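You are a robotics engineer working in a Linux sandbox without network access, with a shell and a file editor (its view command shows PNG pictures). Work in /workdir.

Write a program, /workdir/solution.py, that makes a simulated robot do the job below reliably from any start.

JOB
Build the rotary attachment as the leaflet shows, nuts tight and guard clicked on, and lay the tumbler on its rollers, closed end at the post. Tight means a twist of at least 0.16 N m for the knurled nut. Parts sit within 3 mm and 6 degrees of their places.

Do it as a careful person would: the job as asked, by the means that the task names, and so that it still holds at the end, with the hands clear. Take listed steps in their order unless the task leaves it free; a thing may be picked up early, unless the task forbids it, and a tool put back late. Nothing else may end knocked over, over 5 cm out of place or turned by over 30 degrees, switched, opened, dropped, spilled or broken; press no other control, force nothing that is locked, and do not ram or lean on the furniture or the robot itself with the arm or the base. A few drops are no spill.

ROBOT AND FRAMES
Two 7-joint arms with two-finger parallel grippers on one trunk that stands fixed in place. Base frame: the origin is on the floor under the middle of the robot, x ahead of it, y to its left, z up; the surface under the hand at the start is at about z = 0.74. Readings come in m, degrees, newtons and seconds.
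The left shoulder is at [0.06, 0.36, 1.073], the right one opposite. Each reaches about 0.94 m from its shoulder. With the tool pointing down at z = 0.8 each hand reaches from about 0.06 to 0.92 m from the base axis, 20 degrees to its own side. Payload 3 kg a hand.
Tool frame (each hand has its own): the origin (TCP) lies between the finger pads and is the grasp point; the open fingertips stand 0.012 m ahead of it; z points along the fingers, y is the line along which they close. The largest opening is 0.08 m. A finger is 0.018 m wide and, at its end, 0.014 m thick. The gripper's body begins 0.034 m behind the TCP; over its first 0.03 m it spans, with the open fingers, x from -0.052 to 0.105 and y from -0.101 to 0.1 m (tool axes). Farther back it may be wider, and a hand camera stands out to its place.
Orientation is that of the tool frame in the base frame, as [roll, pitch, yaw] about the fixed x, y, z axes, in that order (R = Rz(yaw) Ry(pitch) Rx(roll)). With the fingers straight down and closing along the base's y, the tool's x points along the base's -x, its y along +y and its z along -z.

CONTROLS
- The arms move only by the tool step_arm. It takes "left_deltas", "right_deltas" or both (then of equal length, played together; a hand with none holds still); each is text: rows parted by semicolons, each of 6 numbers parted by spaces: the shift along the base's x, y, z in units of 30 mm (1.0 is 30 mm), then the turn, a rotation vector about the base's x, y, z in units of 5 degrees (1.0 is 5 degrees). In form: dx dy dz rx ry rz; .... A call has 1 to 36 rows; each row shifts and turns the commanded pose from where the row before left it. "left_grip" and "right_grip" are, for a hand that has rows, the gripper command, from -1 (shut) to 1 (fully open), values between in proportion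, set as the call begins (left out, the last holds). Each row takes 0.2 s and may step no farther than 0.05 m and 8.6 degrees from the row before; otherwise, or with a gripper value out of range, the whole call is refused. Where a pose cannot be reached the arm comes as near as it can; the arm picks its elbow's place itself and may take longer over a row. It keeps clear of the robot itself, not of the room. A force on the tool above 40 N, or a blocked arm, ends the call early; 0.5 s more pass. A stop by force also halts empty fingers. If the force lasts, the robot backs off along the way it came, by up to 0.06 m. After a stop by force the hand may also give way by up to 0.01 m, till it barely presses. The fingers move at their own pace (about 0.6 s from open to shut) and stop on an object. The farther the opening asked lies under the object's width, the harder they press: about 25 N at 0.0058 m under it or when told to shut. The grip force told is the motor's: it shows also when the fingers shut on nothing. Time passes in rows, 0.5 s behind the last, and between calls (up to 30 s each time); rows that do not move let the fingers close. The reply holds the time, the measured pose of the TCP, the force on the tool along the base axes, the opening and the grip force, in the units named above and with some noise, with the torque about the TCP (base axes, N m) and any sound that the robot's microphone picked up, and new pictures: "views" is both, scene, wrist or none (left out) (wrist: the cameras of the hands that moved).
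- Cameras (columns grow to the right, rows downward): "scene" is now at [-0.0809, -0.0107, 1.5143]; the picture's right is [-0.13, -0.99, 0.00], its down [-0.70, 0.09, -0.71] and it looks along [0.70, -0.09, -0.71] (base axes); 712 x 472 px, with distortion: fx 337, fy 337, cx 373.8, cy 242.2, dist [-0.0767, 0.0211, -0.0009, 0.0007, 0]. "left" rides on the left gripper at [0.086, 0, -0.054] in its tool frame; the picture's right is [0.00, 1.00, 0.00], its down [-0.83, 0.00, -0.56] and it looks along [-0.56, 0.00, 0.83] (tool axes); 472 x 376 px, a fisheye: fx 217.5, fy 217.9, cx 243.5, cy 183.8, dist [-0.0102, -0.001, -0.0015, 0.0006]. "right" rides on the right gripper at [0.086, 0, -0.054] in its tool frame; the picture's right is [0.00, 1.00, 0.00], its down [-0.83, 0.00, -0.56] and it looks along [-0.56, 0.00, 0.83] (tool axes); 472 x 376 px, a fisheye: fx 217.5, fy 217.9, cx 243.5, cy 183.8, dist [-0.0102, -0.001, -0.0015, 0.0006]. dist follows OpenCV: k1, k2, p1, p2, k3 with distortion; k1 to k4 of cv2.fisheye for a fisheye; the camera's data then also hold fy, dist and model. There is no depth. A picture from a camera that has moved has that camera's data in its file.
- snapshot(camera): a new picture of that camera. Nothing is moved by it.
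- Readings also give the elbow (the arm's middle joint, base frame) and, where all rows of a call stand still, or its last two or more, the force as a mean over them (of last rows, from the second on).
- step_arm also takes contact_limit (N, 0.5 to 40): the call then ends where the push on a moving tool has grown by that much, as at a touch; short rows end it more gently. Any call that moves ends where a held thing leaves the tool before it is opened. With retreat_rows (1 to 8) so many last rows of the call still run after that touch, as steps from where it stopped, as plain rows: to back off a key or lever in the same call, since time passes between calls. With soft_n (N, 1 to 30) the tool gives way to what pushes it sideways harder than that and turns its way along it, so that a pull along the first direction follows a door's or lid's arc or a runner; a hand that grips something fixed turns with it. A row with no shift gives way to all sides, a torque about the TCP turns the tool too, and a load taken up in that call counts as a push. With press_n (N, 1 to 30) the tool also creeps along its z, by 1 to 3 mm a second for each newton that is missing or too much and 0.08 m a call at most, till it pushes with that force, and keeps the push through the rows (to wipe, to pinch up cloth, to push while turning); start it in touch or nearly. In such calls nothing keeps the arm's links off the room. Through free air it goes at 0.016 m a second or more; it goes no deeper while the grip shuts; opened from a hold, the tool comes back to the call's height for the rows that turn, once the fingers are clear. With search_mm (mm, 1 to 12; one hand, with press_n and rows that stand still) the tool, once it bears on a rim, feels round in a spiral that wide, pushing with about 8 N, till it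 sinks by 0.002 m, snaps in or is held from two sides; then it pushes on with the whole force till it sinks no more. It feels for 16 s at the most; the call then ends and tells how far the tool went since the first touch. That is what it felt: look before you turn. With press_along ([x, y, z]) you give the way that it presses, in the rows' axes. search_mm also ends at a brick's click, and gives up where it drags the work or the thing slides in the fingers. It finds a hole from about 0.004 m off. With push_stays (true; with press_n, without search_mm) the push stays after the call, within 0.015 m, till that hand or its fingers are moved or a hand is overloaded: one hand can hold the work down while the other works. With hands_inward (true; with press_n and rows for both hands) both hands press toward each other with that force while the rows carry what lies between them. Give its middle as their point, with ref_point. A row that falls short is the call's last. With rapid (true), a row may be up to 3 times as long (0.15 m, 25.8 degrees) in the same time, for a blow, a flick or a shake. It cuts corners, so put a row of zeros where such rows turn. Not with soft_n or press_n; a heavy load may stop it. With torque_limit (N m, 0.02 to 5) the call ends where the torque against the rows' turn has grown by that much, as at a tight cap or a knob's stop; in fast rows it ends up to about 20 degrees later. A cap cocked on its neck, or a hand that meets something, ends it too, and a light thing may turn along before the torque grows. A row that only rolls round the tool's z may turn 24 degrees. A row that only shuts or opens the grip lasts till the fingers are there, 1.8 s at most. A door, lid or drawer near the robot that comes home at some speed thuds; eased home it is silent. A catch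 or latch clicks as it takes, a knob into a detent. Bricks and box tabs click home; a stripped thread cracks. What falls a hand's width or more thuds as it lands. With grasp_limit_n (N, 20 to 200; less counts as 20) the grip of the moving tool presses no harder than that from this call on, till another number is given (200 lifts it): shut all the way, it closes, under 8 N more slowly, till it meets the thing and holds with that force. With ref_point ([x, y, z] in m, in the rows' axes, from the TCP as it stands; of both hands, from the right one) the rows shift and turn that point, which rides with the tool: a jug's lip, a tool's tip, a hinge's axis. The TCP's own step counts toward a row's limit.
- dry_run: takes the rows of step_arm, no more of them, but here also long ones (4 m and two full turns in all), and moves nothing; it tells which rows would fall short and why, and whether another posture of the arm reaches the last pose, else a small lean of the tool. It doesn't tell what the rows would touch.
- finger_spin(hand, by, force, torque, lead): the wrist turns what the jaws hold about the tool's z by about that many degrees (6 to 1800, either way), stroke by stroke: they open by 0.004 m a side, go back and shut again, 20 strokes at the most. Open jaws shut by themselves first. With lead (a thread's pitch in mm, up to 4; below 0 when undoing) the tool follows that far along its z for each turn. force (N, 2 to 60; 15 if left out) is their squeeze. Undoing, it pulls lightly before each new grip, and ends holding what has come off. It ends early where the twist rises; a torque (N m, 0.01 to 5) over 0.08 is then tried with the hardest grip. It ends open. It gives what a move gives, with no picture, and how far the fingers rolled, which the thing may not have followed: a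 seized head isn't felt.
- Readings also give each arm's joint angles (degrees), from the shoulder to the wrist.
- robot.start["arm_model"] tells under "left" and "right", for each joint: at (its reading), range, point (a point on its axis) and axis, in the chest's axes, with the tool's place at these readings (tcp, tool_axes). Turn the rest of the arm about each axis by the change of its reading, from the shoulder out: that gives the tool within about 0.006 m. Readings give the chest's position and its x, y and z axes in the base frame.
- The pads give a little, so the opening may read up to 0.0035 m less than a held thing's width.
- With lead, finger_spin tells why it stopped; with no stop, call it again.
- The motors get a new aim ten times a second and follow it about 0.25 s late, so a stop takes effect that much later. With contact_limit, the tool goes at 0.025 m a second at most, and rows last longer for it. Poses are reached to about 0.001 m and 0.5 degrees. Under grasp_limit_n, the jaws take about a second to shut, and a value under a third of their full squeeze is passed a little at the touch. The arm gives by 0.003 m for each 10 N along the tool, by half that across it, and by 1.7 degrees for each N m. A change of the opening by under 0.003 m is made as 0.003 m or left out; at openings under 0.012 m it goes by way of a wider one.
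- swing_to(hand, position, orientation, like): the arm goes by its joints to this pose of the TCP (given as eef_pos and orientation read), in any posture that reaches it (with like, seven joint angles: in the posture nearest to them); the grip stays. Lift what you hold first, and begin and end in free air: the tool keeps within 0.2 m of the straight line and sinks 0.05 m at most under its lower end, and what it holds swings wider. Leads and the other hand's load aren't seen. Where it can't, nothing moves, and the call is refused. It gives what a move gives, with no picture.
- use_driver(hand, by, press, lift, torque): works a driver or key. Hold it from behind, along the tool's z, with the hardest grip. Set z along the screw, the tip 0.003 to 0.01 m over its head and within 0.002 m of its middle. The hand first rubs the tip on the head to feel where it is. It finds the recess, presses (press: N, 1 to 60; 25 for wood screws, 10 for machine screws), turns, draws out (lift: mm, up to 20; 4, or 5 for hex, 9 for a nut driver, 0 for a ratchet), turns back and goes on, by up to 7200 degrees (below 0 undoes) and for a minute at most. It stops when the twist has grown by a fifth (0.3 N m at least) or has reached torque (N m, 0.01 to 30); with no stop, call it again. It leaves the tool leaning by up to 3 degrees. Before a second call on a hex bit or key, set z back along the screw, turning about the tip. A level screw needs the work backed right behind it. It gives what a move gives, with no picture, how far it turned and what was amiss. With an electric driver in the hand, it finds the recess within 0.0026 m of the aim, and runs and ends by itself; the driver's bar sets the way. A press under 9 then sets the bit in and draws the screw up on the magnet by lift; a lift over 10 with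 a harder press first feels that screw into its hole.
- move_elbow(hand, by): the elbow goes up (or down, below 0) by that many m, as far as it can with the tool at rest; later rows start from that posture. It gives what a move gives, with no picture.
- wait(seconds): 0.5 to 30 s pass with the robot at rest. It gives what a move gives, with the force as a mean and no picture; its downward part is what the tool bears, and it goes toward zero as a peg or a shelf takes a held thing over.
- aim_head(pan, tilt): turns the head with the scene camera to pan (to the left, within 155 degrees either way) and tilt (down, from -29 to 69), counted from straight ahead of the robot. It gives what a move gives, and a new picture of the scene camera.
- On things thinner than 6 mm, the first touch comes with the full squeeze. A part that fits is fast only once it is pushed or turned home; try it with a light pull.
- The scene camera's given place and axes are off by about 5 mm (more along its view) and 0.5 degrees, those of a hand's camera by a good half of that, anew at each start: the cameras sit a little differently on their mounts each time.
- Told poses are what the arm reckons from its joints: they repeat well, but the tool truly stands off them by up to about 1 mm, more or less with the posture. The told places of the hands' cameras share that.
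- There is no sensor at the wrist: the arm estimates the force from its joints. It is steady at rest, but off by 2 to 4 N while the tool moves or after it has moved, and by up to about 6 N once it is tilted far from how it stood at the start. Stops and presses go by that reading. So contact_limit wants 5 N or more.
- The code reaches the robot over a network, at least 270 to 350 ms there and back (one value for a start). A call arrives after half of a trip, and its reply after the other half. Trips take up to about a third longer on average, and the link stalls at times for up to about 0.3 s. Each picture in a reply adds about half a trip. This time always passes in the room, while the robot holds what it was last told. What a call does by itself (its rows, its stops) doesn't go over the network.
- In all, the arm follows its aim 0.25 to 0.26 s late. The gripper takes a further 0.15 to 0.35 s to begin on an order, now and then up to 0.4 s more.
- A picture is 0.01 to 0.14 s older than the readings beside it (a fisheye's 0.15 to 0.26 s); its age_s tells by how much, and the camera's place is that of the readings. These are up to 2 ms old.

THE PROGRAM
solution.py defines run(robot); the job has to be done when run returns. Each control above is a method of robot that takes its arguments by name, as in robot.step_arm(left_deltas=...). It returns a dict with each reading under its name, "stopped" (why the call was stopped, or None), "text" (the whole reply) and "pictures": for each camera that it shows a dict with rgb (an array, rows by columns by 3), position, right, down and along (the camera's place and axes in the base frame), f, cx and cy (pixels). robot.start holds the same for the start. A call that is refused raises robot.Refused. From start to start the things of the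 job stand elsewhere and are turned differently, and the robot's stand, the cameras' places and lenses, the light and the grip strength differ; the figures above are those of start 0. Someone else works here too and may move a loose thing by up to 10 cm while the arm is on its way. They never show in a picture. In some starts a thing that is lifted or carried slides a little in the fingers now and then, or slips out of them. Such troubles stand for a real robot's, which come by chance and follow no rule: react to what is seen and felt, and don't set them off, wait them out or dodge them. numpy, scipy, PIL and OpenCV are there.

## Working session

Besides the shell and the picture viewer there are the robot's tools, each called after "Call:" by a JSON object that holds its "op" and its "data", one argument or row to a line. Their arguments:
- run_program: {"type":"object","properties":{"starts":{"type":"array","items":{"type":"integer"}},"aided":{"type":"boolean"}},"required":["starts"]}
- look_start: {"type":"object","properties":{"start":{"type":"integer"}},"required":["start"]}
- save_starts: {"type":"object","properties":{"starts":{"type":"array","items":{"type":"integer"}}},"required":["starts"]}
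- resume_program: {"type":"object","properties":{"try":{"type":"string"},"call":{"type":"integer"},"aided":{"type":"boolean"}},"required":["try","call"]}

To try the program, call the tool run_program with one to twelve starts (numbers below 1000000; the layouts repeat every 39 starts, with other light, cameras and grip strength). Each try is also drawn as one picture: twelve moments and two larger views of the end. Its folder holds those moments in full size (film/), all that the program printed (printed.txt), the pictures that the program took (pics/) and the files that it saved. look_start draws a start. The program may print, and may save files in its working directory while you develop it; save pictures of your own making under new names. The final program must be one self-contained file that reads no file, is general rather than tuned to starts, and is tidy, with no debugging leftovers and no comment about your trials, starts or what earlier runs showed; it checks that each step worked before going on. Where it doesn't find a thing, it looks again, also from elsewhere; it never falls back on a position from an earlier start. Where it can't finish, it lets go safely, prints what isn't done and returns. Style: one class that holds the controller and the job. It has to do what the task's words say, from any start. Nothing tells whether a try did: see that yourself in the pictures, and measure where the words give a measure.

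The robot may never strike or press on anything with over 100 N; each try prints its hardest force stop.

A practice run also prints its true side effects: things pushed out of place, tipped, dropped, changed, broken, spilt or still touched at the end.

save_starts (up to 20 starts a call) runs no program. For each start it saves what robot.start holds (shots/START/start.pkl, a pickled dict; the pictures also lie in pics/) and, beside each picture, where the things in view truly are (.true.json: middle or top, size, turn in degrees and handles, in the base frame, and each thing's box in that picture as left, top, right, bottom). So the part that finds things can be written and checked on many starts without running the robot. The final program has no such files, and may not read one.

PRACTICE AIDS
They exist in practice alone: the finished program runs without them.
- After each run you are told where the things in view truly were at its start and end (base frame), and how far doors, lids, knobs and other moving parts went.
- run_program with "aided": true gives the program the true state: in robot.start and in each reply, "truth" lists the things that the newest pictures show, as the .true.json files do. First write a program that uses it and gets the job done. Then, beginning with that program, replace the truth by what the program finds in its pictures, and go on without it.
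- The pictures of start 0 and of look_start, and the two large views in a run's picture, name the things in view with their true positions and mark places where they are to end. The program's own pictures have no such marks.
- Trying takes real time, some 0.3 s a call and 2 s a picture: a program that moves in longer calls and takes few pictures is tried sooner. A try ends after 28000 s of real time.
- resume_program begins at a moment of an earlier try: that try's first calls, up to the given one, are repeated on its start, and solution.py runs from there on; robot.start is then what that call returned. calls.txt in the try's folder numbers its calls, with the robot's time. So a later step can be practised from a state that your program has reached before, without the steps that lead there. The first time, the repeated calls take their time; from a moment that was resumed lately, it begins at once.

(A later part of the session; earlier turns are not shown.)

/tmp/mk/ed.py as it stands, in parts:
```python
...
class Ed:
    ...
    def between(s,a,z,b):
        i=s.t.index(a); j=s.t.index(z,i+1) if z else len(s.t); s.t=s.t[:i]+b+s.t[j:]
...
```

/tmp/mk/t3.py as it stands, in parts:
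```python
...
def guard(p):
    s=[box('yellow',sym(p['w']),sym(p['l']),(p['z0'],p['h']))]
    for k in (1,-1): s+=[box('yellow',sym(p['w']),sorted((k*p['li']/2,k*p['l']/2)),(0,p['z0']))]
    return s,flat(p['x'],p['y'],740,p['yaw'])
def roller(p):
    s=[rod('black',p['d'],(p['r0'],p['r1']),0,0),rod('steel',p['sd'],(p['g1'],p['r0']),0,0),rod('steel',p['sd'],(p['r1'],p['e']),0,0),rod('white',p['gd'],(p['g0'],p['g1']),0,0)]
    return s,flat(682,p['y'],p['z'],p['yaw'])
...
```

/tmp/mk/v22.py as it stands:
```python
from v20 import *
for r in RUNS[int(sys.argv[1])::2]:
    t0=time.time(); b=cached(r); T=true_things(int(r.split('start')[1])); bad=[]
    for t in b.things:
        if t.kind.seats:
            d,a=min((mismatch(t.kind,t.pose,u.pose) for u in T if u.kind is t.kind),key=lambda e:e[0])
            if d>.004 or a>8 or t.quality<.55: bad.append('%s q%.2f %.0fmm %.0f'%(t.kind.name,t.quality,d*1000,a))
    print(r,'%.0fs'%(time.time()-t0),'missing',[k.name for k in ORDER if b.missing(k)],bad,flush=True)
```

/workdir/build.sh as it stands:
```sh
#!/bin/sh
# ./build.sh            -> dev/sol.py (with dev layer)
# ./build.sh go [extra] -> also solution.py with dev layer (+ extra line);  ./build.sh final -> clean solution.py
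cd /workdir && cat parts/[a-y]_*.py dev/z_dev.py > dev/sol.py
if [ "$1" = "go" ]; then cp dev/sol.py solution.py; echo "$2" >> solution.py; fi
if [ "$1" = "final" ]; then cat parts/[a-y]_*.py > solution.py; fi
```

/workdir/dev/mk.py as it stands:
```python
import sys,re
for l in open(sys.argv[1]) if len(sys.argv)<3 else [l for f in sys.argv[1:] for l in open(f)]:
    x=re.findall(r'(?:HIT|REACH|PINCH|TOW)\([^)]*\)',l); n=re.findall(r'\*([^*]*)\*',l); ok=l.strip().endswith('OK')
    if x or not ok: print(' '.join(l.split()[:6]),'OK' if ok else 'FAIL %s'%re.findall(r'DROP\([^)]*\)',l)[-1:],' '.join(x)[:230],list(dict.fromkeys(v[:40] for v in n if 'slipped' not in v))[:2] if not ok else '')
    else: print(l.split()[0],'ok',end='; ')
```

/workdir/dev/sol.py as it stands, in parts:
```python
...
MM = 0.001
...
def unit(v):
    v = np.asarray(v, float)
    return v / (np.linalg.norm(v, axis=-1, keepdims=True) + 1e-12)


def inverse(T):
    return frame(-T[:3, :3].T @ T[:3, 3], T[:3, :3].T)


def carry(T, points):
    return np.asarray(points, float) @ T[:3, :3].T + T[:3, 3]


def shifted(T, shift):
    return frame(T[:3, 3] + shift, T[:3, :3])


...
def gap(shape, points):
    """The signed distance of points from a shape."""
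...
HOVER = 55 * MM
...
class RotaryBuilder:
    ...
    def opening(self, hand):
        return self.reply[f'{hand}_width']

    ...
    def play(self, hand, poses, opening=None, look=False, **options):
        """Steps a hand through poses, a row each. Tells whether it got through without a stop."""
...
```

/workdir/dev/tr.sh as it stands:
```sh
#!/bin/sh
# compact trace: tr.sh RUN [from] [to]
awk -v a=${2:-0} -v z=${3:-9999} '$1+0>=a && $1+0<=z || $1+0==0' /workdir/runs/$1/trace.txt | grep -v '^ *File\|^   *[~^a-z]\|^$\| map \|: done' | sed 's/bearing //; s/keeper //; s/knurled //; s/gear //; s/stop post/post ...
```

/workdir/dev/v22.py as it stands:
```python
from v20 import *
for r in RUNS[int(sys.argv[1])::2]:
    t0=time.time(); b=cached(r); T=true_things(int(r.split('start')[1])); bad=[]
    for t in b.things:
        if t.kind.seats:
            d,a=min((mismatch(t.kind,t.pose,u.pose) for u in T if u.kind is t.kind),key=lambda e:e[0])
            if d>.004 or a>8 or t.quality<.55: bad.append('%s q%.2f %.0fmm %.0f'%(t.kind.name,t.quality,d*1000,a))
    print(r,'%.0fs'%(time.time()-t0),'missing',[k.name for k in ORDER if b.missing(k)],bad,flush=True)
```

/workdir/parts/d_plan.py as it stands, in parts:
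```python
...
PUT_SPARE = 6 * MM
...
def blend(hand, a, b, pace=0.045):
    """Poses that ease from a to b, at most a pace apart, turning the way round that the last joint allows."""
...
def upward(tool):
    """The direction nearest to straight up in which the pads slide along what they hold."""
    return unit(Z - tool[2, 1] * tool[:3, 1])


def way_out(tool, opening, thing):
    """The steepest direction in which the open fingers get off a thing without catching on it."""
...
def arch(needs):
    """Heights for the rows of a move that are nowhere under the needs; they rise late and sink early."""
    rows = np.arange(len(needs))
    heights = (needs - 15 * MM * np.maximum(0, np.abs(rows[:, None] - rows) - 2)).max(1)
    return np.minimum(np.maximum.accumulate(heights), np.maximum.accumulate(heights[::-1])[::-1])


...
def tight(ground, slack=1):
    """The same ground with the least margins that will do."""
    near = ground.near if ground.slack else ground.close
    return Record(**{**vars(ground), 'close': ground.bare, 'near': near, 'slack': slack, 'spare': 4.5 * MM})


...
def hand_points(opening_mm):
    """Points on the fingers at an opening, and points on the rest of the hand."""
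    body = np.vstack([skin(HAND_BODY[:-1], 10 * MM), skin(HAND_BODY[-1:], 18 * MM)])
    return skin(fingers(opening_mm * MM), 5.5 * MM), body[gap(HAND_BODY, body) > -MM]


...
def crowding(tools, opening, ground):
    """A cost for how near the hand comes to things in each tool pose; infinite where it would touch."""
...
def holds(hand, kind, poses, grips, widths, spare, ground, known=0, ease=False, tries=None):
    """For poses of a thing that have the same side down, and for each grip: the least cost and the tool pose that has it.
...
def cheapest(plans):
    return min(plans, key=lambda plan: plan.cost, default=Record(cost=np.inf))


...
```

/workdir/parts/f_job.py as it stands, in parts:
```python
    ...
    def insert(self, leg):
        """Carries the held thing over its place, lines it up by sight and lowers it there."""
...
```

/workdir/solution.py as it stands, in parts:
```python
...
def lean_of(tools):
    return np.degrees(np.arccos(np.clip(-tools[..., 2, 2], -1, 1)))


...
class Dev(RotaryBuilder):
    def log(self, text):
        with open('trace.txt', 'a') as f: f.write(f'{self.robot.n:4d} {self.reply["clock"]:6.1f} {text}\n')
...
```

```bash
cd /workdir/dev && grep -ho '.\{110\}HIT([^)]*)' /tmp/mk1.txt /tmp/mk2.txt; cd ..; python3 - <<'E'
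import sys; sys.path.insert(0,'dev')
from ed import Ed
with Ed('parts/d_plan.py') as R:
    R.between('def way_out(','def arch(','''def way_out(tool, opening, kind, pose):
    """The direction in which the open fingers get off a thing: up or, from under a part of it, well backward."""
    tips = carry(tool, hand_points(round(opening / MM))[0])
    ways = [unit((1 - back) * upward(tool) - back * tool[:3, 2]) for back in (0, 0.4, 0.7, 1, 1.3)]
    swept = [carry(inverse(pose), tips + np.arange(4, 60, 4)[:, None, None] * MM * way) for way in ways[:-1]]
    rooms = np.minimum([gap(kind.shape, points).min() for points in swept], MM)
    first = np.argmax(rooms > rooms.max() - 2 * MM)
    return ways[first + (first > 0)]


''')
    R('''PUT_SPARE = 6 * MM
''','''PUT_SPARE = 6 * MM
BACK_OFF = 35 * MM
''')
with Ed('parts/f_job.py') as R:
    R('way = way_out(tool, opening, thing)','way = way_out(tool, opening, kind, thing.pose)')
    R.between('''        way = way_out(tool, self.opening(hand), thing) if thing''','''            raise RuntimeError(f'the {hand} hand was stopped as it let go''','''        way = way_out(tool, self.opening(hand), thing.kind, tool @ thing.in_hand) if thing else upward(tool)
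        clear = shifted(tool, BACK_OFF * way)
        above = shifted(clear, (HOVER - BACK_OFF) * upward(tool))
        if not self.play(hand, blend(hand, tool, clear, 0.02) + blend(hand, clear, above, 0.02), look=True):
''')
    R.between('''        ways = []
        for (spots, rests), (risk, margins)''','''        way = cheapest(ways)''','''        ways, opening = [], thing.width + PUT_SPARE
        for (spots, rests), (risk, margins) in itertools.product(stops + anywhere, ((0, ground), (4, tight(ground)))):
            costs, tools = holds(hand, thing.kind, spots, inverse(thing.in_hand)[None], np.array([opening]), 0, margins, ease=True)
            costs = costs[:, 0] + rests
            for row in np.argsort(costs)[:min(6, np.isfinite(costs).sum())]:
                tool = tools[row, 0]
                clear = shifted(tool, BACK_OFF * way_out(tool, opening, thing.kind, tool @ thing.in_hand))
                cost = costs[row] + risk + min(crowding(clear[None], opening, margins)[0], 60)
                ways.append(Record(cost=cost, tool=tool, spot=spots[row]))
''')
E
./build.sh; cd dev; export OMP_NUM_THREADS=1; (timeout 570 python3 mock.py 3 22 > /tmp/mk1.txt 2>&1 &); timeout 560 python3 mock.py 3 28 > /tmp/mk2.txt 2>&1; sleep 5; python3 mk.py /tmp/mk1.txt /tmp/mk2.txt
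```

```text
er bar slipped out of the fingers* TOW(r0 [ 16. -89.] 0s) *no hand had room for the keeper bar* ba~R21/36(40) HIT(195 hand tumbler -5 put_away>let_go)
no hand had room for the keeper bar* TOW(r0 [10.  0.] 1s) *no hand had room for the keeper bar* ba>R22/42(31) HIT(212 hand post -6 put_away>let_go)
L28 d3 s0 cpu63 calls440 t1192 OK TOW(r0 [10.  0.] 1s) TOW(r0 [10.  0.] 1s) 
```

```bash
cd /workdir && python3 dev/mk.py /tmp/mk1.txt; cat > dev/x_drop.py <<'E'
# practice drops (dev only)
ODDS = {'bearing block': .1, 'motor': .4, 'roller': .3, 'keeper bar': .3, 'knurled nut': .3, 'gear guard': .55, 'stop post': .4, 'tumbler': .25}
_path_to = Dev.path_to
def _dropping(self, hand, goal, opening):
    path = _path_to(self, hand, goal, opening); t = self.held
    D = globals().setdefault('_D', Record(rng=np.random.default_rng(int(abs(self.robot.start['right_eef_pos'][0]) * 1e4 + self.robot.start['pictures']['left']['cx'] * 100)), done=set()))
    if t and len(path) > 12 and t.kind.name not in D.done and D.rng.random() < ODDS[t.kind.name]:
        D.done.add(t.kind.name); k = int(len(path) * D.rng.uniform(.12, .8))
        self.play(hand, path[:k]); self.held = None
        self.play(hand, path[k:k + 4], min(.08, self.opening(hand) + .012))
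        t.pose = self.tool(hand) @ t.in_hand; self.dropped = t
        raise RuntimeError(f'DROP {t.kind.name} {k}/{len(path)} slipped out')
    return path
Dev.path_to = _dropping
_drag = Dev.tow
def _tow(self, t):
    w = _drag(self, t); self.log('tow %s %s' % (t.kind.name, (w.hand, np.round(w.shift * 1e3), round(float(lean_of(w.tool)))) if np.isfinite(w.cost) else None)); return w
Dev.tow = _tow
E
./build.sh go "$(cat dev/x_drop.py)"; python3 -c "import ast;ast.parse(open('solution.py').read())"; (cd dev; OMP_NUM_THREADS=1 nohup sh -c 'python3 v22.py 0; python3 v22.py 1' > /tmp/v22.txt 2>&1 &)
```

```text
(no output)
```

Call:
{"op": "run_program", "data": {
  "starts": [160,161,162,163,164,165,166,167,168,169,170,171],
  "aided": true
}}

```text
start 160: the program ran to its end; ended at 1354 s after 448 calls; force stops 0; side effects: none; picture: runs/023_start160/film.png
truly, at the start (base frame, m): rotary base middle [0.788, 0.111, 0.776], turned -97.0 degrees; bearing block middle [0.605, 0.348, 0.757], turned 14.0 degrees; bearing block middle [0.654, 0.298, 0.757], turned -163.0 degrees; bearing block middle [0.581, 0.076, 0.757], turned 68.0 degrees; bearing block middle [0.596, 0.263, 0.757], turned 126.0 degrees; stepper motor middle [0.903, 0.406, 0.763], turned -15.0 degrees; drive roller middle [0.732, -0.201, 0.763], turned -90.0 degrees; drive roller middle [0.732, -0.259, 0.763], turned -90.0 degrees; keeper bar middle [0.644, 0.198, 0.758], turned -76.0 degrees; keeper bar middle [0.645, 0.15, 0.758], turned -90.0 degrees; stop post middle [0.645, -0.01, 0.793], turned 0.0 degrees; steel tumbler middle [0.731, -0.088, 0.796], turned 1.0 degrees; knurled nut middle [0.672, 0.094, 0.752], turned 160.0 degrees; knurled nut middle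 [0.629, 0.041, 0.752], turned -1.0 degrees; gear guard middle [0.659, -0.108, 0.767], turned -166.0 degrees; swab tube middle [0.635, -0.42, 0.786], turned -90.0 degrees
truly, at the end (base frame, m): rotary base middle [0.784, 0.111, 0.776], turned -98.0 degrees; bearing block middle [0.744, -0.003, 0.771], turned 82.0 degrees; bearing block middle [0.815, 0.161, 0.771], turned -98.0 degrees; bearing block middle [0.792, -0.009, 0.771], turned 82.0 degrees; bearing block middle [0.768, 0.167, 0.771], turned 82.0 degrees; stepper motor middle [0.799, 0.214, 0.777], turned -98.0 degrees; drive roller middle [0.757, 0.089, 0.784], turned 172.0 degrees; drive roller middle [0.805, 0.084, 0.784], turned 172.0 degrees; keeper bar middle [0.768, -0.007, 0.794], turned -98.0 degrees; keeper bar middle [0.792, 0.164, 0.794], turned -98.0 degrees; stop post middle [0.772, 0.021, 0.802], turned 32.0 degrees; steel tumbler middle [0.78, 0.084, 0.816], turned -8.0 degrees; knurled nut middle [0.792, 0.164, 0.806], turned 155.0 degrees; knurled nut middle [0.768, -0.006, 0.806], turned -34.0 degrees; gear guard middle [0.796, 0.189, 0.781], turned -98.0 degrees; lens brush middle [0.555, -0.5, 0.791], turned -90.0 degrees
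36 the tumbler slipped out of the fingers
56 DROP bearing block 18/34 slipped out
82 DROP stop post 10/18 slipped out
133 the motor is not where it was; looking for it
141 the fingers met something on the way down to the motor
162 DROP roller 14/25 slipped out
182 the fingers did not close on the roller as they should
194 the fingers did not close on the roller as they should
448 The attachment is built and the tumbler lies on its rollers.
end 448 calls 1353.8 s; cpu 158

start 161: the program ran to its end; ended at 1516 s after 499 calls; force stops 0; side effects: none; picture: runs/023_start161/film.png
truly, at the start (base frame, m): rotary base middle [0.746, 0.151, 0.776], turned -91.0 degrees; bearing block middle [0.666, 0.353, 0.757], turned 98.0 degrees; bearing block middle [0.593, 0.402, 0.757], turned -50.0 degrees; bearing block middle [0.659, 0.439, 0.757], turned 174.0 degrees; bearing block middle [0.575, 0.334, 0.757], turned -56.0 degrees; stepper motor middle [0.771, 0.393, 0.763], turned 7.0 degrees; drive roller middle [0.682, -0.151, 0.763], turned -90.0 degrees; drive roller middle [0.682, -0.209, 0.763], turned -90.0 degrees; keeper bar middle [0.592, 0.236, 0.758], turned -89.0 degrees; keeper bar middle [0.595, 0.2, 0.758], turned -90.0 degrees; stop post middle [0.595, 0.04, 0.793], turned 0.0 degrees; steel tumbler middle [0.777, -0.054, 0.796], turned 174.0 degrees; knurled nut middle [0.589, 0.12, 0.752], turned 95.0 degrees; knurled nut middle [0.531, 0.103, 0.747], turned 36.0 degrees; gear guard middle [0.657, -0.056, 0.767], turned -61.0 degrees; gripper finger middle [0.595, 0.51, 0.764], turned 8.0 degrees
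truly, at the end (base frame, m): rotary base middle [0.746, 0.151, 0.776], turned -90.0 degrees; bearing block middle [0.771, 0.033, 0.771], turned 90.0 degrees; bearing block middle [0.723, 0.032, 0.771], turned -90.0 degrees; bearing block middle [0.722, 0.205, 0.771], turned -90.0 degrees; stepper motor middle [0.746, 0.254, 0.777], turned -90.0 degrees; drive roller middle [0.77, 0.126, 0.784], turned -180.0 degrees; drive roller middle [0.722, 0.128, 0.784], turned -180.0 degrees; keeper bar middle [0.747, 0.032, 0.794], turned -90.0 degrees; keeper bar middle [0.745, 0.205, 0.794], turned -90.0 degrees; stop post middle [0.747, 0.06, 0.802], turned -18.0 degrees; steel tumbler middle [0.746, 0.124, 0.817], turned 180.0 degrees; knurled nut middle [0.746, 0.205, 0.806], turned 136.0 degrees; knurled nut middle [0.747, 0.033, 0.806], turned -14.0 degrees; gear guard middle [0.746, 0.23, 0.781], turned 90.0 degrees; lens brush middle [0.505, -0.45, 0.791], turned -90.0 degrees; dropper bottle middle [0.505, -0.37, 0.784], turned -90.0 degrees
40 the bearing block slipped out of the fingers
65 DROP bearing block 12/44 slipped out
94 the bearing block slipped out of the fingers
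373 DROP gear guard 10/30 slipped out
413 DROP stop post 5/14 slipped out
444 the base is not where it was; looking for it
446 DROP tumbler 13/20 slipped out
470 the tumbler slipped out of the fingers
499 The attachment is built and the tumbler lies on its rollers.
end 499 calls 1516.0 s; cpu 138

start 162: the program ran to its end; ended at 1598 s after 548 calls; force stops 0; side effects: none; picture: runs/023_start162/film.png
truly, at the start (base frame, m): rotary base middle [0.801, 0.154, 0.776], turned -85.0 degrees; bearing block middle [0.691, 0.451, 0.757], turned 58.0 degrees; bearing block middle [0.669, 0.307, 0.757], turned 118.0 degrees; bearing block middle [0.798, 0.39, 0.757], turned -40.0 degrees; bearing block middle [0.738, 0.411, 0.757], turned -179.0 degrees; stepper motor middle [0.946, 0.365, 0.763], turned -72.0 degrees; drive roller middle [0.732, -0.151, 0.763], turned -90.0 degrees; drive roller middle [0.732, -0.209, 0.763], turned -90.0 degrees; keeper bar middle [0.645, 0.25, 0.758], turned -90.0 degrees; keeper bar middle [0.646, 0.202, 0.758], turned -88.0 degrees; stop post middle [0.645, 0.04, 0.793], turned 0.0 degrees; steel tumbler middle [0.762, -0.068, 0.796], turned -36.0 degrees; knurled nut middle [0.696, 0.074, 0.75], turned 123.0 degrees; knurled nut middle [0.631, 0.095, 0.752], turned -6.0 degrees; gear guard middle [0.635, -0.061, 0.767], turned 143.0 degrees; inspection torch middle [0.715, -0.37, 0.787], turned -90.0 degrees
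truly, at the end (base frame, m): rotary base middle [0.795, 0.153, 0.776], turned -87.0 degrees; bearing block middle [0.777, 0.034, 0.771], turned -87.0 degrees; bearing block middle [0.768, 0.205, 0.771], turned -87.0 degrees; bearing block middle [0.825, 0.037, 0.771], turned 93.0 degrees; stepper motor middle [0.79, 0.257, 0.777], turned -87.0 degrees; drive roller middle [0.772, 0.129, 0.784], turned 3.0 degrees; drive roller middle [0.821, 0.131, 0.784], turned -177.0 degrees; keeper bar middle [0.801, 0.035, 0.794], turned -87.0 degrees; keeper bar middle [0.792, 0.207, 0.794], turned -87.0 degrees; stop post middle [0.8, 0.063, 0.802], turned 33.0 degrees; steel tumbler middle [0.796, 0.126, 0.816], turned -177.0 degrees; knurled nut middle [0.801, 0.035, 0.806], turned 112.0 degrees; knurled nut middle [0.792, 0.207, 0.806], turned -77.0 degrees; gear guard middle [0.791, 0.232, 0.781], turned -87.0 degrees; lens brush middle [0.555, -0.45, 0.791], turned -90.0 degrees; dropper bottle middle [0.555, -0.37, 0.784], turned -90.0 degrees
36 the hand has no room to bring the bearing block home as it is held
48 DROP bearing block 3/15 slipped out
73 the hand has no room to bring the bearing block home as it is held
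107 DROP tumbler 9/36 slipped out
148 DROP motor 6/16 slipped out
193 DROP roller 14/54 slipped out
468 the gear guard slipped out of the fingers
488 DROP gear guard 6/28 slipped out
548 The attachment is built and the tumbler lies on its rollers.
end 548 calls 1597.8 s; cpu 161

start 163: the program ran to its end; ended at 1527 s after 544 calls; force stops 0; side effects: none; picture: runs/023_start163/film.png
truly, at the start (base frame, m): rotary base middle [0.802, 0.107, 0.776], turned -85.0 degrees; bearing block middle [0.695, 0.391, 0.757], turned -74.0 degrees; bearing block middle [0.911, 0.406, 0.757], turned 50.0 degrees; bearing block middle [0.652, 0.317, 0.757], turned -35.0 degrees; bearing block middle [0.744, 0.337, 0.757], turned 67.0 degrees; stepper motor middle [0.793, 0.409, 0.763], turned -71.0 degrees; drive roller middle [0.732, -0.151, 0.763], turned -90.0 degrees; drive roller middle [0.732, -0.209, 0.763], turned -90.0 degrees; keeper bar middle [0.642, 0.244, 0.758], turned -92.0 degrees; keeper bar middle [0.645, 0.2, 0.758], turned -90.0 degrees; stop post middle [0.645, 0.04, 0.793], turned 0.0 degrees; steel tumbler middle [0.761, -0.087, 0.796], turned 4.0 degrees; knurled nut middle [0.699, 0.1, 0.749], turned 13.0 degrees; knurled nut middle [0.579, 0.103, 0.747], turned 61.0 degrees; gear guard middle [0.636, -0.061, 0.767], turned 174.0 degrees; gripper finger middle [0.645, 0.51, 0.764], turned 8.0 degrees
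truly, at the end (base frame, m): rotary base middle [0.801, 0.105, 0.776], turned -86.0 degrees; bearing block middle [0.833, -0.011, 0.771], turned -86.0 degrees; bearing block middle [0.785, -0.015, 0.771], turned 94.0 degrees; bearing block middle [0.773, 0.157, 0.771], turned 94.0 degrees; stepper motor middle [0.793, 0.208, 0.777], turned -86.0 degrees; drive roller middle [0.826, 0.083, 0.784], turned -176.0 degrees; drive roller middle [0.778, 0.079, 0.784], turned 4.0 degrees; keeper bar middle [0.809, -0.013, 0.794], turned -86.0 degrees; keeper bar middle [0.797, 0.158, 0.794], turned -86.0 degrees; stop post middle [0.807, 0.014, 0.802], turned 82.0 degrees; steel tumbler middle [0.802, 0.078, 0.816], turned -176.0 degrees; knurled nut middle [0.796, 0.158, 0.806], turned 136.0 degrees; knurled nut middle [0.809, -0.013, 0.806], turned 86.0 degrees; gear guard middle [0.795, 0.184, 0.781], turned 94.0 degrees; lens brush middle [0.555, -0.45, 0.791], turned -90.0 degrees; dropper bottle middle [0.555, -0.37, 0.784], turned -90.0 degrees
42 the bearing block slipped out of the fingers
76 DROP tumbler 2/21 slipped out
126 DROP motor 3/21 slipped out
175 DROP roller 9/22 slipped out
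206 DROP keeper bar 2/13 slipped out
248 DROP knurled nut 7/19 slipped out
494 DROP stop post 3/15 slipped out
544 The attachment is built and the tumbler lies on its rollers.
end 544 calls 1526.8 s; cpu 135

start 164: the program ran to its end; ended at 1593 s after 521 calls; force stops 0; side effects: none; picture: runs/023_start164/film.png
truly, at the start (base frame, m): rotary base middle [0.775, 0.163, 0.776], turned -90.0 degrees; bearing block middle [0.707, 0.499, 0.757], turned 101.0 degrees; bearing block middle [0.912, 0.369, 0.757], turned -146.0 degrees; bearing block middle [0.828, 0.386, 0.757], turned -5.0 degrees; bearing block middle [0.76, 0.398, 0.757], turned -151.0 degrees; stepper motor middle [0.675, 0.411, 0.763], turned -113.0 degrees; drive roller middle [0.732, -0.101, 0.763], turned -90.0 degrees; drive roller middle [0.732, -0.159, 0.763], turned -90.0 degrees; keeper bar middle [0.644, 0.303, 0.758], turned -97.0 degrees; keeper bar middle [0.645, 0.25, 0.758], turned -90.0 degrees; stop post middle [0.645, 0.09, 0.793], turned 0.0 degrees; steel tumbler middle [0.814, -0.032, 0.796], turned -2.0 degrees; knurled nut middle [0.594, 0.16, 0.75], turned 142.0 degrees; knurled nut middle [0.581, 0.094, 0.747], turned -161.0 degrees; gear guard middle [0.647, -0.032, 0.767], turned 94.0 degrees; dropper bottle middle [0.555, -0.32, 0.784], turned -90.0 degrees
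truly, at the end (base frame, m): rotary base middle [0.774, 0.163, 0.776], turned -90.0 degrees; bearing block middle [0.799, 0.045, 0.771], turned 90.0 degrees; bearing block middle [0.75, 0.045, 0.771], turned -90.0 degrees; bearing block middle [0.749, 0.217, 0.771], turned -90.0 degrees; stepper motor middle [0.773, 0.267, 0.777], turned -90.0 degrees; drive roller middle [0.799, 0.139, 0.784], turned -180.0 degrees; drive roller middle [0.75, 0.139, 0.784], turned -180.0 degrees; keeper bar middle [0.774, 0.045, 0.794], turned 90.0 degrees; keeper bar middle [0.774, 0.217, 0.794], turned -90.0 degrees; stop post middle [0.775, 0.073, 0.802], turned 16.0 degrees; steel tumbler middle [0.774, 0.137, 0.817], turned -180.0 degrees; knurled nut middle [0.774, 0.045, 0.806], turned -90.0 degrees; knurled nut middle [0.774, 0.217, 0.806], turned -40.0 degrees; gear guard middle [0.774, 0.243, 0.781], turned -90.0 degrees; lens brush middle [0.555, -0.4, 0.791], turned -90.0 degrees; dropper bottle middle [0.555, -0.32, 0.784], turned -90.0 degrees
33 DROP tumbler 8/36 slipped out
66 DROP bearing block 12/23 slipped out
119 the bearing block is not where it was; looking for it
136 the bearing block is not where it was; looking for it
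146 the bearing block slipped out of the fingers
176 the motor slipped out of the fingers
214 the hand has no room to bring the roller home as it is held
281 DROP knurled nut 7/21 slipped out
449 DROP gear guard 17/23 slipped out
521 The attachment is built and the tumbler lies on its rollers.
end 521 calls 1593.2 s; cpu 219

start 165: the program ran to its end; ended at 1304 s after 466 calls; force stops 0; side effects: none; picture: runs/023_start165/film.png
truly, at the start (base frame, m): rotary base middle [0.738, 0.019, 0.776], turned -94.0 degrees; bearing block middle [0.798, 0.262, 0.757], turned 128.0 degrees; bearing block middle [0.624, 0.234, 0.757], turned -134.0 degrees; bearing block middle [0.718, 0.283, 0.757], turned -120.0 degrees; bearing block middle [0.622, 0.327, 0.757], turned -129.0 degrees; stepper motor middle [0.706, 0.221, 0.763], turned 93.0 degrees; drive roller middle [0.682, -0.251, 0.763], turned -90.0 degrees; drive roller middle [0.682, -0.309, 0.763], turned -90.0 degrees; keeper bar middle [0.595, 0.15, 0.758], turned -90.0 degrees; keeper bar middle [0.595, 0.089, 0.758], turned -95.0 degrees; stop post middle [0.595, -0.06, 0.793], turned 0.0 degrees; steel tumbler middle [0.741, -0.181, 0.796], turned -2.0 degrees; knurled nut middle [0.594, 0.016, 0.752], turned 159.0 degrees; knurled nut middle [0.593, -0.122, 0.747], turned 5.0 degrees; gear guard middle [0.614, -0.172, 0.767], turned -95.0 degrees; swab tube middle [0.585, -0.47, 0.786], turned -90.0 degrees
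truly, at the end (base frame, m): rotary base middle [0.736, 0.019, 0.776], turned -93.0 degrees; bearing block middle [0.715, 0.075, 0.771], turned -93.0 degrees; bearing block middle [0.753, -0.1, 0.771], turned 87.0 degrees; bearing block middle [0.705, -0.097, 0.771], turned 87.0 degrees; stepper motor middle [0.742, 0.123, 0.777], turned -94.0 degrees; drive roller middle [0.758, -0.008, 0.784], turned 177.0 degrees; drive roller middle [0.711, -0.005, 0.784], turned -3.0 degrees; keeper bar middle [0.73, -0.098, 0.794], turned -93.0 degrees; keeper bar middle [0.74, 0.073, 0.794], turned -94.0 degrees; stop post middle [0.727, -0.071, 0.79], turned -20.0 degrees; steel tumbler middle [0.734, -0.007, 0.817], turned 177.0 degrees; knurled nut middle [0.739, 0.073, 0.806], turned 153.0 degrees; knurled nut middle [0.729, -0.099, 0.806], turned -42.0 degrees; gear guard middle [0.741, 0.098, 0.781], turned -93.0 degrees; dropper bottle middle [0.505, -0.47, 0.784], turned -90.0 degrees; lens brush middle [0.505, -0.55, 0.791], turned -90.0 degrees
58 the bearing block slipped out of the fingers
136 DROP roller 8/23 slipped out
278 the gear guard slipped out of the fingers
422 DROP stop post 13/17 slipped out
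466 The attachment is built and the tumbler lies on its rollers.
end 466 calls 1303.8 s; cpu 128

start 166: the program ran to its end; ended at 1827 s after 554 calls; force stops 0; side effects: none; picture: runs/023_start166/film.png
truly, at the start (base frame, m): rotary base middle [0.735, 0.167, 0.776], turned -90.0 degrees; bearing block middle [0.64, 0.482, 0.757], turned -51.0 degrees; bearing block middle [0.566, 0.419, 0.757], turned -124.0 degrees; bearing block middle [0.602, 0.356, 0.757], turned -95.0 degrees; bearing block middle [0.871, 0.466, 0.757], turned 50.0 degrees; stepper motor middle [0.788, 0.382, 0.763], turned 2.0 degrees; drive roller middle [0.682, -0.101, 0.763], turned -90.0 degrees; drive roller middle [0.682, -0.159, 0.763], turned -90.0 degrees; keeper bar middle [0.595, 0.3, 0.758], turned -90.0 degrees; keeper bar middle [0.595, 0.265, 0.758], turned -94.0 degrees; stop post middle [0.595, 0.09, 0.793], turned 0.0 degrees; steel tumbler middle [0.709, -0.03, 0.796], turned 3.0 degrees; knurled nut middle [0.606, 0.149, 0.752], turned -14.0 degrees; knurled nut middle [0.559, 0.198, 0.752], turned 68.0 degrees; gear guard middle [0.629, -0.001, 0.767], turned -179.0 degrees; gripper finger middle [0.595, 0.56, 0.764], turned 8.0 degrees
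truly, at the end (base frame, m): rotary base middle [0.733, 0.167, 0.776], turned -90.0 degrees; bearing block middle [0.757, 0.05, 0.771], turned -90.0 degrees; bearing block middle [0.709, 0.221, 0.771], turned -90.0 degrees; bearing block middle [0.757, 0.221, 0.771], turned -90.0 degrees; bearing block middle [0.71, 0.049, 0.771], turned 90.0 degrees; stepper motor middle [0.733, 0.271, 0.777], turned -90.0 degrees; drive roller middle [0.709, 0.145, 0.784], turned -180.0 degrees; drive roller middle [0.757, 0.145, 0.784], turned -180.0 degrees; keeper bar middle [0.733, 0.221, 0.794], turned 90.0 degrees; keeper bar middle [0.733, 0.049, 0.794], turned 90.0 degrees; stop post middle [0.733, 0.077, 0.802], turned 38.0 degrees; steel tumbler middle [0.733, 0.14, 0.817], turned 0.0 degrees; knurled nut middle [0.733, 0.221, 0.806], turned 58.0 degrees; knurled nut middle [0.733, 0.049, 0.806], turned 148.0 degrees; gear guard middle [0.733, 0.247, 0.781], turned 90.0 degrees; lens brush middle [0.505, -0.4, 0.791], turned -90.0 degrees
33 DROP tumbler 9/15 slipped out
77 the motor is not where it was; looking for it
98 DROP roller 3/21 slipped out
120 the roller slipped out of the fingers
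167 the fingers did not close on the roller as they should
174 the roller is not where it was; looking for it
204 the keeper bar cannot go to its place as it is held
206 DROP keeper bar 9/26 slipped out
398 the fingers did not close on the gear guard as they should
404 the fingers did not close on the gear guard as they should
410 the gear guard is not where it was; looking for it
478 DROP gear guard 9/37 slipped out
554 The attachment is built and the tumbler lies on its rollers.
end 554 calls 1826.5 s; cpu 282

start 167: the program ran to its end; ended at 1510 s after 417 calls; force stops 0; side effects: none; picture: runs/023_start167/film.png
truly, at the start (base frame, m): rotary base middle [0.756, 0.175, 0.776], turned -87.0 degrees; bearing block middle [0.539, 0.365, 0.757], turned 136.0 degrees; bearing block middle [0.802, 0.386, 0.757], turned 153.0 degrees; bearing block middle [0.647, 0.514, 0.757], turned -132.0 degrees; bearing block middle [0.756, 0.39, 0.757], turned -165.0 degrees; stepper motor middle [0.647, 0.391, 0.763], turned 172.0 degrees; drive roller middle [0.682, -0.101, 0.763], turned -90.0 degrees; drive roller middle [0.682, -0.159, 0.763], turned -90.0 degrees; keeper bar middle [0.595, 0.285, 0.758], turned -86.0 degrees; keeper bar middle [0.595, 0.25, 0.758], turned -90.0 degrees; stop post middle [0.595, 0.09, 0.793], turned 0.0 degrees; steel tumbler middle [0.787, -0.029, 0.796], turned 115.0 degrees; knurled nut middle [0.648, 0.189, 0.75], turned 115.0 degrees; knurled nut middle [0.523, 0.19, 0.747], turned -80.0 degrees; gear guard middle [0.565, 0.009, 0.767], turned 26.0 degrees; gripper finger middle [0.595, 0.56, 0.764], turned 8.0 degrees
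truly, at the end (base frame, m): rotary base middle [0.755, 0.175, 0.776], turned -86.0 degrees; bearing block middle [0.787, 0.059, 0.771], turned -86.0 degrees; bearing block middle [0.776, 0.231, 0.771], turned 94.0 degrees; bearing block middle [0.739, 0.056, 0.771], turned -86.0 degrees; bearing block middle [0.728, 0.227, 0.771], turned -87.0 degrees; stepper motor middle [0.749, 0.28, 0.777], turned -86.0 degrees; drive roller middle [0.781, 0.152, 0.784], turned -176.0 degrees; drive roller middle [0.733, 0.15, 0.784], turned -176.0 degrees; keeper bar middle [0.671, 0.253, 0.745], turned -12.0 degrees; keeper bar middle [0.752, 0.23, 0.794], turned -86.0 degrees; stop post middle [0.543, -0.149, 0.788], turned -12.0 degrees; steel tumbler middle [0.804, 0.452, 0.796], turned 115.0 degrees; knurled nut middle [0.678, 0.184, 0.747], turned -48.0 degrees; knurled nut middle [0.523, 0.19, 0.747], turned -80.0 degrees; gear guard middle [0.676, -0.04, 0.767], turned -89.0 degrees; lens brush middle [0.505, -0.4, 0.791], turned -90.0 degrees
44 DROP bearing block 4/29 slipped out
152 DROP keeper bar 6/21 slipped out
177 the fingers did not close on the keeper bar as they should
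192 the knurled nut is not where it was; looking for it
209 the keeper bar is not where it was; looking for it
214 no hand had room for the keeper bar
226 the keeper bar is not where it was; looking for it
233 no hand had room for the keeper bar
245 the keeper bar is not where it was; looking for it
250 no hand had room for the keeper bar
267 the keeper bar is not where it was; looking for it
272 no hand had room for the keeper bar
284 the keeper bar is not where it was; looking for it
289 no hand had room for the keeper bar
301 the keeper bar is not where it was; looking for it
306 no hand had room for the keeper bar
326 DROP gear guard 8/32 slipped out
367 DROP stop post 13/20 slipped out
403 the keeper bar is not where it was; looking for it
412 no hand had room for the keeper bar
417 Not done: keeper bar not in place, knurled nut not in place, knurled nut not in place, gear guard not in place
end 417 calls 1509.8 s; cpu 300

start 168: the program ran to its end; ended at 1895 s after 532 calls; force stops 0; side effects: rt nut1 on the floor; picture: runs/023_start168/film.png
truly, at the start (base frame, m): rotary base middle [0.793, 0.143, 0.776], turned -97.0 degrees; bearing block middle [0.573, 0.045, 0.757], turned 23.0 degrees; bearing block middle [0.736, 0.449, 0.757], turned -177.0 degrees; bearing block middle [0.63, 0.435, 0.757], turned -175.0 degrees; bearing block middle [0.736, 0.323, 0.757], turned -56.0 degrees; stepper motor middle [0.908, 0.422, 0.763], turned 3.0 degrees; drive roller middle [0.732, -0.151, 0.763], turned -90.0 degrees; drive roller middle [0.732, -0.209, 0.763], turned -90.0 degrees; keeper bar middle [0.642, 0.241, 0.758], turned -92.0 degrees; keeper bar middle [0.645, 0.2, 0.758], turned -90.0 degrees; stop post middle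 [0.645, 0.04, 0.793], turned 0.0 degrees; steel tumbler middle [0.82, -0.071, 0.796], turned -9.0 degrees; knurled nut middle [0.581, 0.119, 0.747], turned -10.0 degrees; knurled nut middle [0.687, 0.082, 0.752], turned -85.0 degrees; gear guard middle [0.649, -0.042, 0.767], turned 14.0 degrees; gripper finger middle [0.645, 0.51, 0.764], turned 8.0 degrees
truly, at the end (base frame, m): rotary base middle [0.793, 0.143, 0.776], turned -97.0 degrees; bearing block middle [0.803, 0.024, 0.771], turned 84.0 degrees; bearing block middle [0.775, 0.199, 0.771], turned 83.0 degrees; bearing block middle [0.756, 0.029, 0.771], turned 84.0 degrees; bearing block middle [0.823, 0.194, 0.771], turned -96.0 degrees; stepper motor middle [0.805, 0.247, 0.777], turned -97.0 degrees; drive roller middle [0.814, 0.117, 0.784], turned 174.0 degrees; drive roller middle [0.767, 0.122, 0.784], turned 173.0 degrees; keeper bar middle [0.779, 0.026, 0.794], turned 84.0 degrees; keeper bar middle [0.8, 0.197, 0.794], turned -97.0 degrees; stop post middle [0.645, 0.04, 0.793], turned 0.0 degrees; steel tumbler middle [0.82, -0.071, 0.796], turned -9.0 degrees; knurled nut middle [0.799, 0.197, 0.806], turned -66.0 degrees; gear guard middle [0.649, -0.042, 0.767], turned 14.0 degrees; lens brush middle [0.555, -0.45, 0.791], turned -90.0 degrees; dropper bottle middle [0.555, -0.37, 0.784], turned -90.0 degrees
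60 the motor is not where it was; looking for it
70 the motor slipped out of the fingers
105 DROP roller 21/53 slipped out
183 DROP knurled nut 6/14 slipped out
221 no knurled nut was found
307 no knurled nut was found
331 no knurled nut was found
353 no knurled nut was found
375 no knurled nut was found
397 no knurled nut was found
417 no knurled nut was found
437 no knurled nut was found
457 no knurled nut was found
481 no knurled nut was found
505 no knurled nut was found
527 no knurled nut was found
532 Not done: knurled nut not in place, gear guard not in place, stop post not in place, tumbler not in place
end 532 calls 1894.8 s; cpu 424

start 169: the program ran to its end; ended at 1713 s after 592 calls; force stops 0; side effects: none; picture: runs/023_start169/film.png
truly, at the start (base frame, m): rotary base middle [0.731, 0.082, 0.776], turned -95.0 degrees; bearing block middle [0.655, 0.313, 0.757], turned 147.0 degrees; bearing block middle [0.814, 0.295, 0.757], turned -179.0 degrees; bearing block middle [0.636, 0.257, 0.757], turned 79.0 degrees; bearing block middle [0.653, 0.371, 0.757], turned -115.0 degrees; stepper motor middle [0.873, 0.378, 0.763], turned 87.0 degrees; drive roller middle [0.682, -0.201, 0.763], turned -90.0 degrees; drive roller middle [0.682, -0.259, 0.763], turned -90.0 degrees; keeper bar middle [0.595, 0.199, 0.758], turned -93.0 degrees; keeper bar middle [0.595, 0.15, 0.758], turned -90.0 degrees; stop post middle [0.595, -0.01, 0.793], turned 0.0 degrees; steel tumbler middle [0.792, -0.118, 0.796], turned 179.0 degrees; knurled nut middle [0.554, 0.025, 0.752], turned 44.0 degrees; knurled nut middle [0.589, 0.113, 0.752], turned 167.0 degrees; gear guard middle [0.575, -0.104, 0.767], turned -142.0 degrees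; gripper finger middle [0.595, 0.46, 0.764], turned 8.0 degrees
truly, at the end (base frame, m): rotary base middle [0.73, 0.081, 0.776], turned -94.0 degrees; bearing block middle [0.745, -0.038, 0.771], turned -94.0 degrees; bearing block middle [0.71, 0.136, 0.771], turned 86.0 degrees; bearing block middle [0.698, -0.035, 0.771], turned 86.0 degrees; stepper motor middle [0.738, 0.185, 0.777], turned -94.0 degrees; drive roller middle [0.752, 0.056, 0.784], turned 176.0 degrees; drive roller middle [0.704, 0.059, 0.784], turned 176.0 degrees; keeper bar middle [0.734, 0.135, 0.794], turned -94.0 degrees; keeper bar middle [0.721, -0.036, 0.794], turned 86.0 degrees; stop post middle [0.724, -0.01, 0.802], turned 29.0 degrees; steel tumbler middle [0.728, 0.053, 0.816], turned -4.0 degrees; knurled nut middle [0.722, -0.036, 0.806], turned 14.0 degrees; knurled nut middle [0.734, 0.135, 0.806], turned 153.0 degrees; gear guard middle [0.736, 0.161, 0.781], turned -95.0 degrees; lens brush middle [0.505, -0.5, 0.791], turned -90.0 degrees; dropper bottle middle [0.505, -0.42, 0.784], turned -90.0 degrees
62 DROP motor 15/36 slipped out
97 DROP roller 12/22 slipped out
144 DROP keeper bar 9/13 slipped out
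173 the keeper bar slipped out of the fingers
272 the left hand did not get to its place
275 the left hand did not get to its place
278 the left hand did not get to its place
281 the left hand did not get to its place
284 the left hand did not get to its place
287 the left hand did not get to its place
494 DROP gear guard 9/26 slipped out
566 DROP tumbler 6/30 slipped out
592 The attachment is built and the tumbler lies on its rollers.
end 592 calls 1712.5 s; cpu 181

start 170: the program ran to its end; ended at 1477 s after 505 calls; force stops 0; side effects: none; picture: runs/023_start170/film.png
truly, at the start (base frame, m): rotary base middle [0.797, 0.163, 0.776], turned -92.0 degrees; bearing block middle [0.773, 0.434, 0.757], turned 141.0 degrees; bearing block middle [0.787, 0.347, 0.757], turned 151.0 degrees; bearing block middle [0.7, 0.395, 0.757], turned -82.0 degrees; bearing block middle [0.749, 0.48, 0.757], turned -103.0 degrees; stepper motor middle [0.854, 0.445, 0.763], turned 109.0 degrees; drive roller middle [0.732, -0.101, 0.763], turned -90.0 degrees; drive roller middle [0.732, -0.159, 0.763], turned -90.0 degrees; keeper bar middle [0.646, 0.291, 0.758], turned -86.0 degrees; keeper bar middle [0.644, 0.252, 0.758], turned -89.0 degrees; stop post middle [0.645, 0.09, 0.793], turned 0.0 degrees; steel tumbler middle [0.838, -0.026, 0.796], turned 174.0 degrees; knurled nut middle [0.638, 0.212, 0.752], turned 3.0 degrees; knurled nut middle [0.664, 0.135, 0.752], turned 126.0 degrees; gear guard middle [0.651, -0.02, 0.767], turned -99.0 degrees; swab tube middle [0.635, -0.32, 0.786], turned -90.0 degrees
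truly, at the end (base frame, m): rotary base middle [0.785, 0.16, 0.776], turned -96.0 degrees; bearing block middle [0.795, 0.04, 0.771], turned 84.0 degrees; bearing block middle [0.767, 0.217, 0.771], turned -96.0 degrees; bearing block middle [0.747, 0.045, 0.771], turned -96.0 degrees; stepper motor middle [0.796, 0.263, 0.777], turned -97.0 degrees; drive roller middle [0.806, 0.135, 0.784], turned 174.0 degrees; drive roller middle [0.757, 0.139, 0.784], turned 174.0 degrees; keeper bar middle [0.791, 0.213, 0.794], turned -96.0 degrees; keeper bar middle [0.771, 0.043, 0.794], turned 84.0 degrees; stop post middle [0.774, 0.07, 0.802], turned -84.0 degrees; steel tumbler middle [0.781, 0.132, 0.816], turned -6.0 degrees; knurled nut middle [0.771, 0.043, 0.806], turned 134.0 degrees; knurled nut middle [0.791, 0.213, 0.806], turned 95.0 degrees; gear guard middle [0.793, 0.239, 0.781], turned -97.0 degrees; lens brush middle [0.555, -0.4, 0.791], turned -90.0 degrees; dropper bottle middle [0.555, -0.32, 0.784], turned -90.0 degrees
72 DROP motor 20/32 slipped out
366 DROP gear guard 14/36 slipped out
407 the gear guard is not where it was; looking for it
449 DROP stop post 14/20 slipped out
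505 The attachment is built and the tumbler lies on its rollers.
end 505 calls 1476.5 s; cpu 169

start 171: the program ran to its end; ended at 2601 s after 792 calls; force stops 0; side effects: none; picture: runs/023_start171/film.png
truly, at the start (base frame, m): rotary base middle [0.79, 0.014, 0.776], turned -96.0 degrees; bearing block middle [0.676, 0.308, 0.757], turned -148.0 degrees; bearing block middle [0.857, 0.286, 0.757], turned -58.0 degrees; bearing block middle [0.755, 0.2, 0.757], turned -152.0 degrees; bearing block middle [0.936, 0.298, 0.757], turned 138.0 degrees; stepper motor middle [0.755, 0.306, 0.763], turned 25.0 degrees; drive roller middle [0.732, -0.251, 0.763], turned -90.0 degrees; drive roller middle [0.732, -0.309, 0.763], turned -90.0 degrees; keeper bar middle [0.645, 0.15, 0.758], turned -90.0 degrees; keeper bar middle [0.647, 0.076, 0.75], turned -89.0 degrees; stop post middle [0.645, -0.06, 0.793], turned 0.0 degrees; steel tumbler middle [0.756, -0.186, 0.796], turned 7.0 degrees; knurled nut middle [0.682, -0.009, 0.752], turned 164.0 degrees; knurled nut middle [0.63, -0.001, 0.752], turned -107.0 degrees; gear guard middle [0.646, -0.157, 0.767], turned 54.0 degrees; gripper finger middle [0.645, 0.41, 0.764], turned 8.0 degrees
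truly, at the end (base frame, m): rotary base middle [0.788, 0.015, 0.776], turned -96.0 degrees; bearing block middle [0.771, 0.07, 0.771], turned -97.0 degrees; bearing block middle [0.751, -0.1, 0.771], turned 83.0 degrees; stepper motor middle [0.8, 0.118, 0.777], turned -97.0 degrees; drive roller middle [0.809, -0.014, 0.784], turned 173.0 degrees; drive roller middle [0.762, -0.007, 0.784], turned 173.0 degrees; keeper bar middle [0.794, 0.069, 0.794], turned -97.0 degrees; keeper bar middle [0.775, -0.103, 0.794], turned -97.0 degrees; stop post middle [0.778, -0.075, 0.802], turned -1.0 degrees; steel tumbler middle [0.044, 0.53, 0.028], turned 82.0 degrees; knurled nut middle [0.794, 0.068, 0.806], turned -50.0 degrees; knurled nut middle [0.775, -0.103, 0.806], turned 59.0 degrees; gear guard middle [0.797, 0.094, 0.781], turned -96.0 degrees; dropper bottle middle [0.555, -0.47, 0.784], turned -90.0 degrees; lens brush middle [0.555, -0.55, 0.791], turned -90.0 degrees; swab tube middle [0.635, -0.47, 0.786], turned -90.0 degrees
30 DROP bearing block 11/19 slipped out
52 the bearing block slipped out of the fingers
100 DROP tumbler 27/36 slipped out
132 no tumbler was found
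226 the fingers did not close on the keeper bar as they should
232 the fingers did not close on the keeper bar as they should
242 the fingers did not close on the keeper bar as they should
248 the fingers did not close on the keeper bar as they should
254 the fingers did not close on the keeper bar as they should
453 DROP gear guard 20/42 slipped out
491 DROP stop post 6/13 slipped out
540 no tumbler was found
560 no tumbler was found
567 the tumbler is not where it was; looking for it
585 no tumbler was found
611 no tumbler was found
643 no tumbler was found
667 no tumbler was found
689 no tumbler was found
715 no tumbler was found
743 no tumbler was found
765 no tumbler was found
789 no tumbler was found
792 Not done: tumbler not in place
end 792 calls 2601.2 s; cpu 506
```

```bash
cd /workdir
cat /tmp/v22.txt | cut -c1-130 | grep -v 'missing \[\] \[\]'; sh dev/tr.sh 023_start165 422 452 | cut -c1-150 | grep -v 'see8\|base('
```

```text
018_start7 0s missing [] ['knurled nut q0.75 1mm 27']
019_start46 0s missing [] ['knurled nut q0.75 1mm 25']
016_start2 0s missing [] ['knurled nut q0.76 1mm 10']
018_start8 0s missing [] ['knurled nut q0.73 1mm 74']
019_start45 0s missing [] ['knurled nut q0.66 1mm 21']
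019_start47 0s missing [] ['knurled nut q0.74 1mm 75']
019_start73 0s missing ['bearing block'] []
 422 1179.2 * DROP post 13/17 slipped out
 439 1231.0 see2(True moved 0.9 1) post q0.63 [718 -59 814] err [-0.1 -1.2 -0.5] yaw 2.3/61.0 t 23.2/23
 439 1231.0 take post right final cost 0.6 leans [8, 15] tight 0
 442 1238.6 see1(True moved 4.3 6) post q0.63 [721 -61 816] err [3.2 -3.5 0.9] yaw 133.1/61.0 t 28.8/23
 446 1248.5 held(slid [-0.2 0.1 -0.1] 0.0) post q0.68 [731 -72 871] err [-1.2 -4.2 -2.2] yaw 71.7/0.0 t 0.2/6
 447 1250.5 held(slid [-0. -0. -0.] 0.0) post q0.67 [730 -72 842] err [-1.7 -4.1 -2.2] yaw 71.2/-1.0 t 0.2/6
 451 1258.3 sits(True off 0.2) post q0.62 [731 -71 801] err [-0.9 -5.4 -0.5] yaw 71.5/0.0 t 0.9/8
 451 1258.3 take tumbler left final cost 6.2 leans [57, 30] tight 0
```

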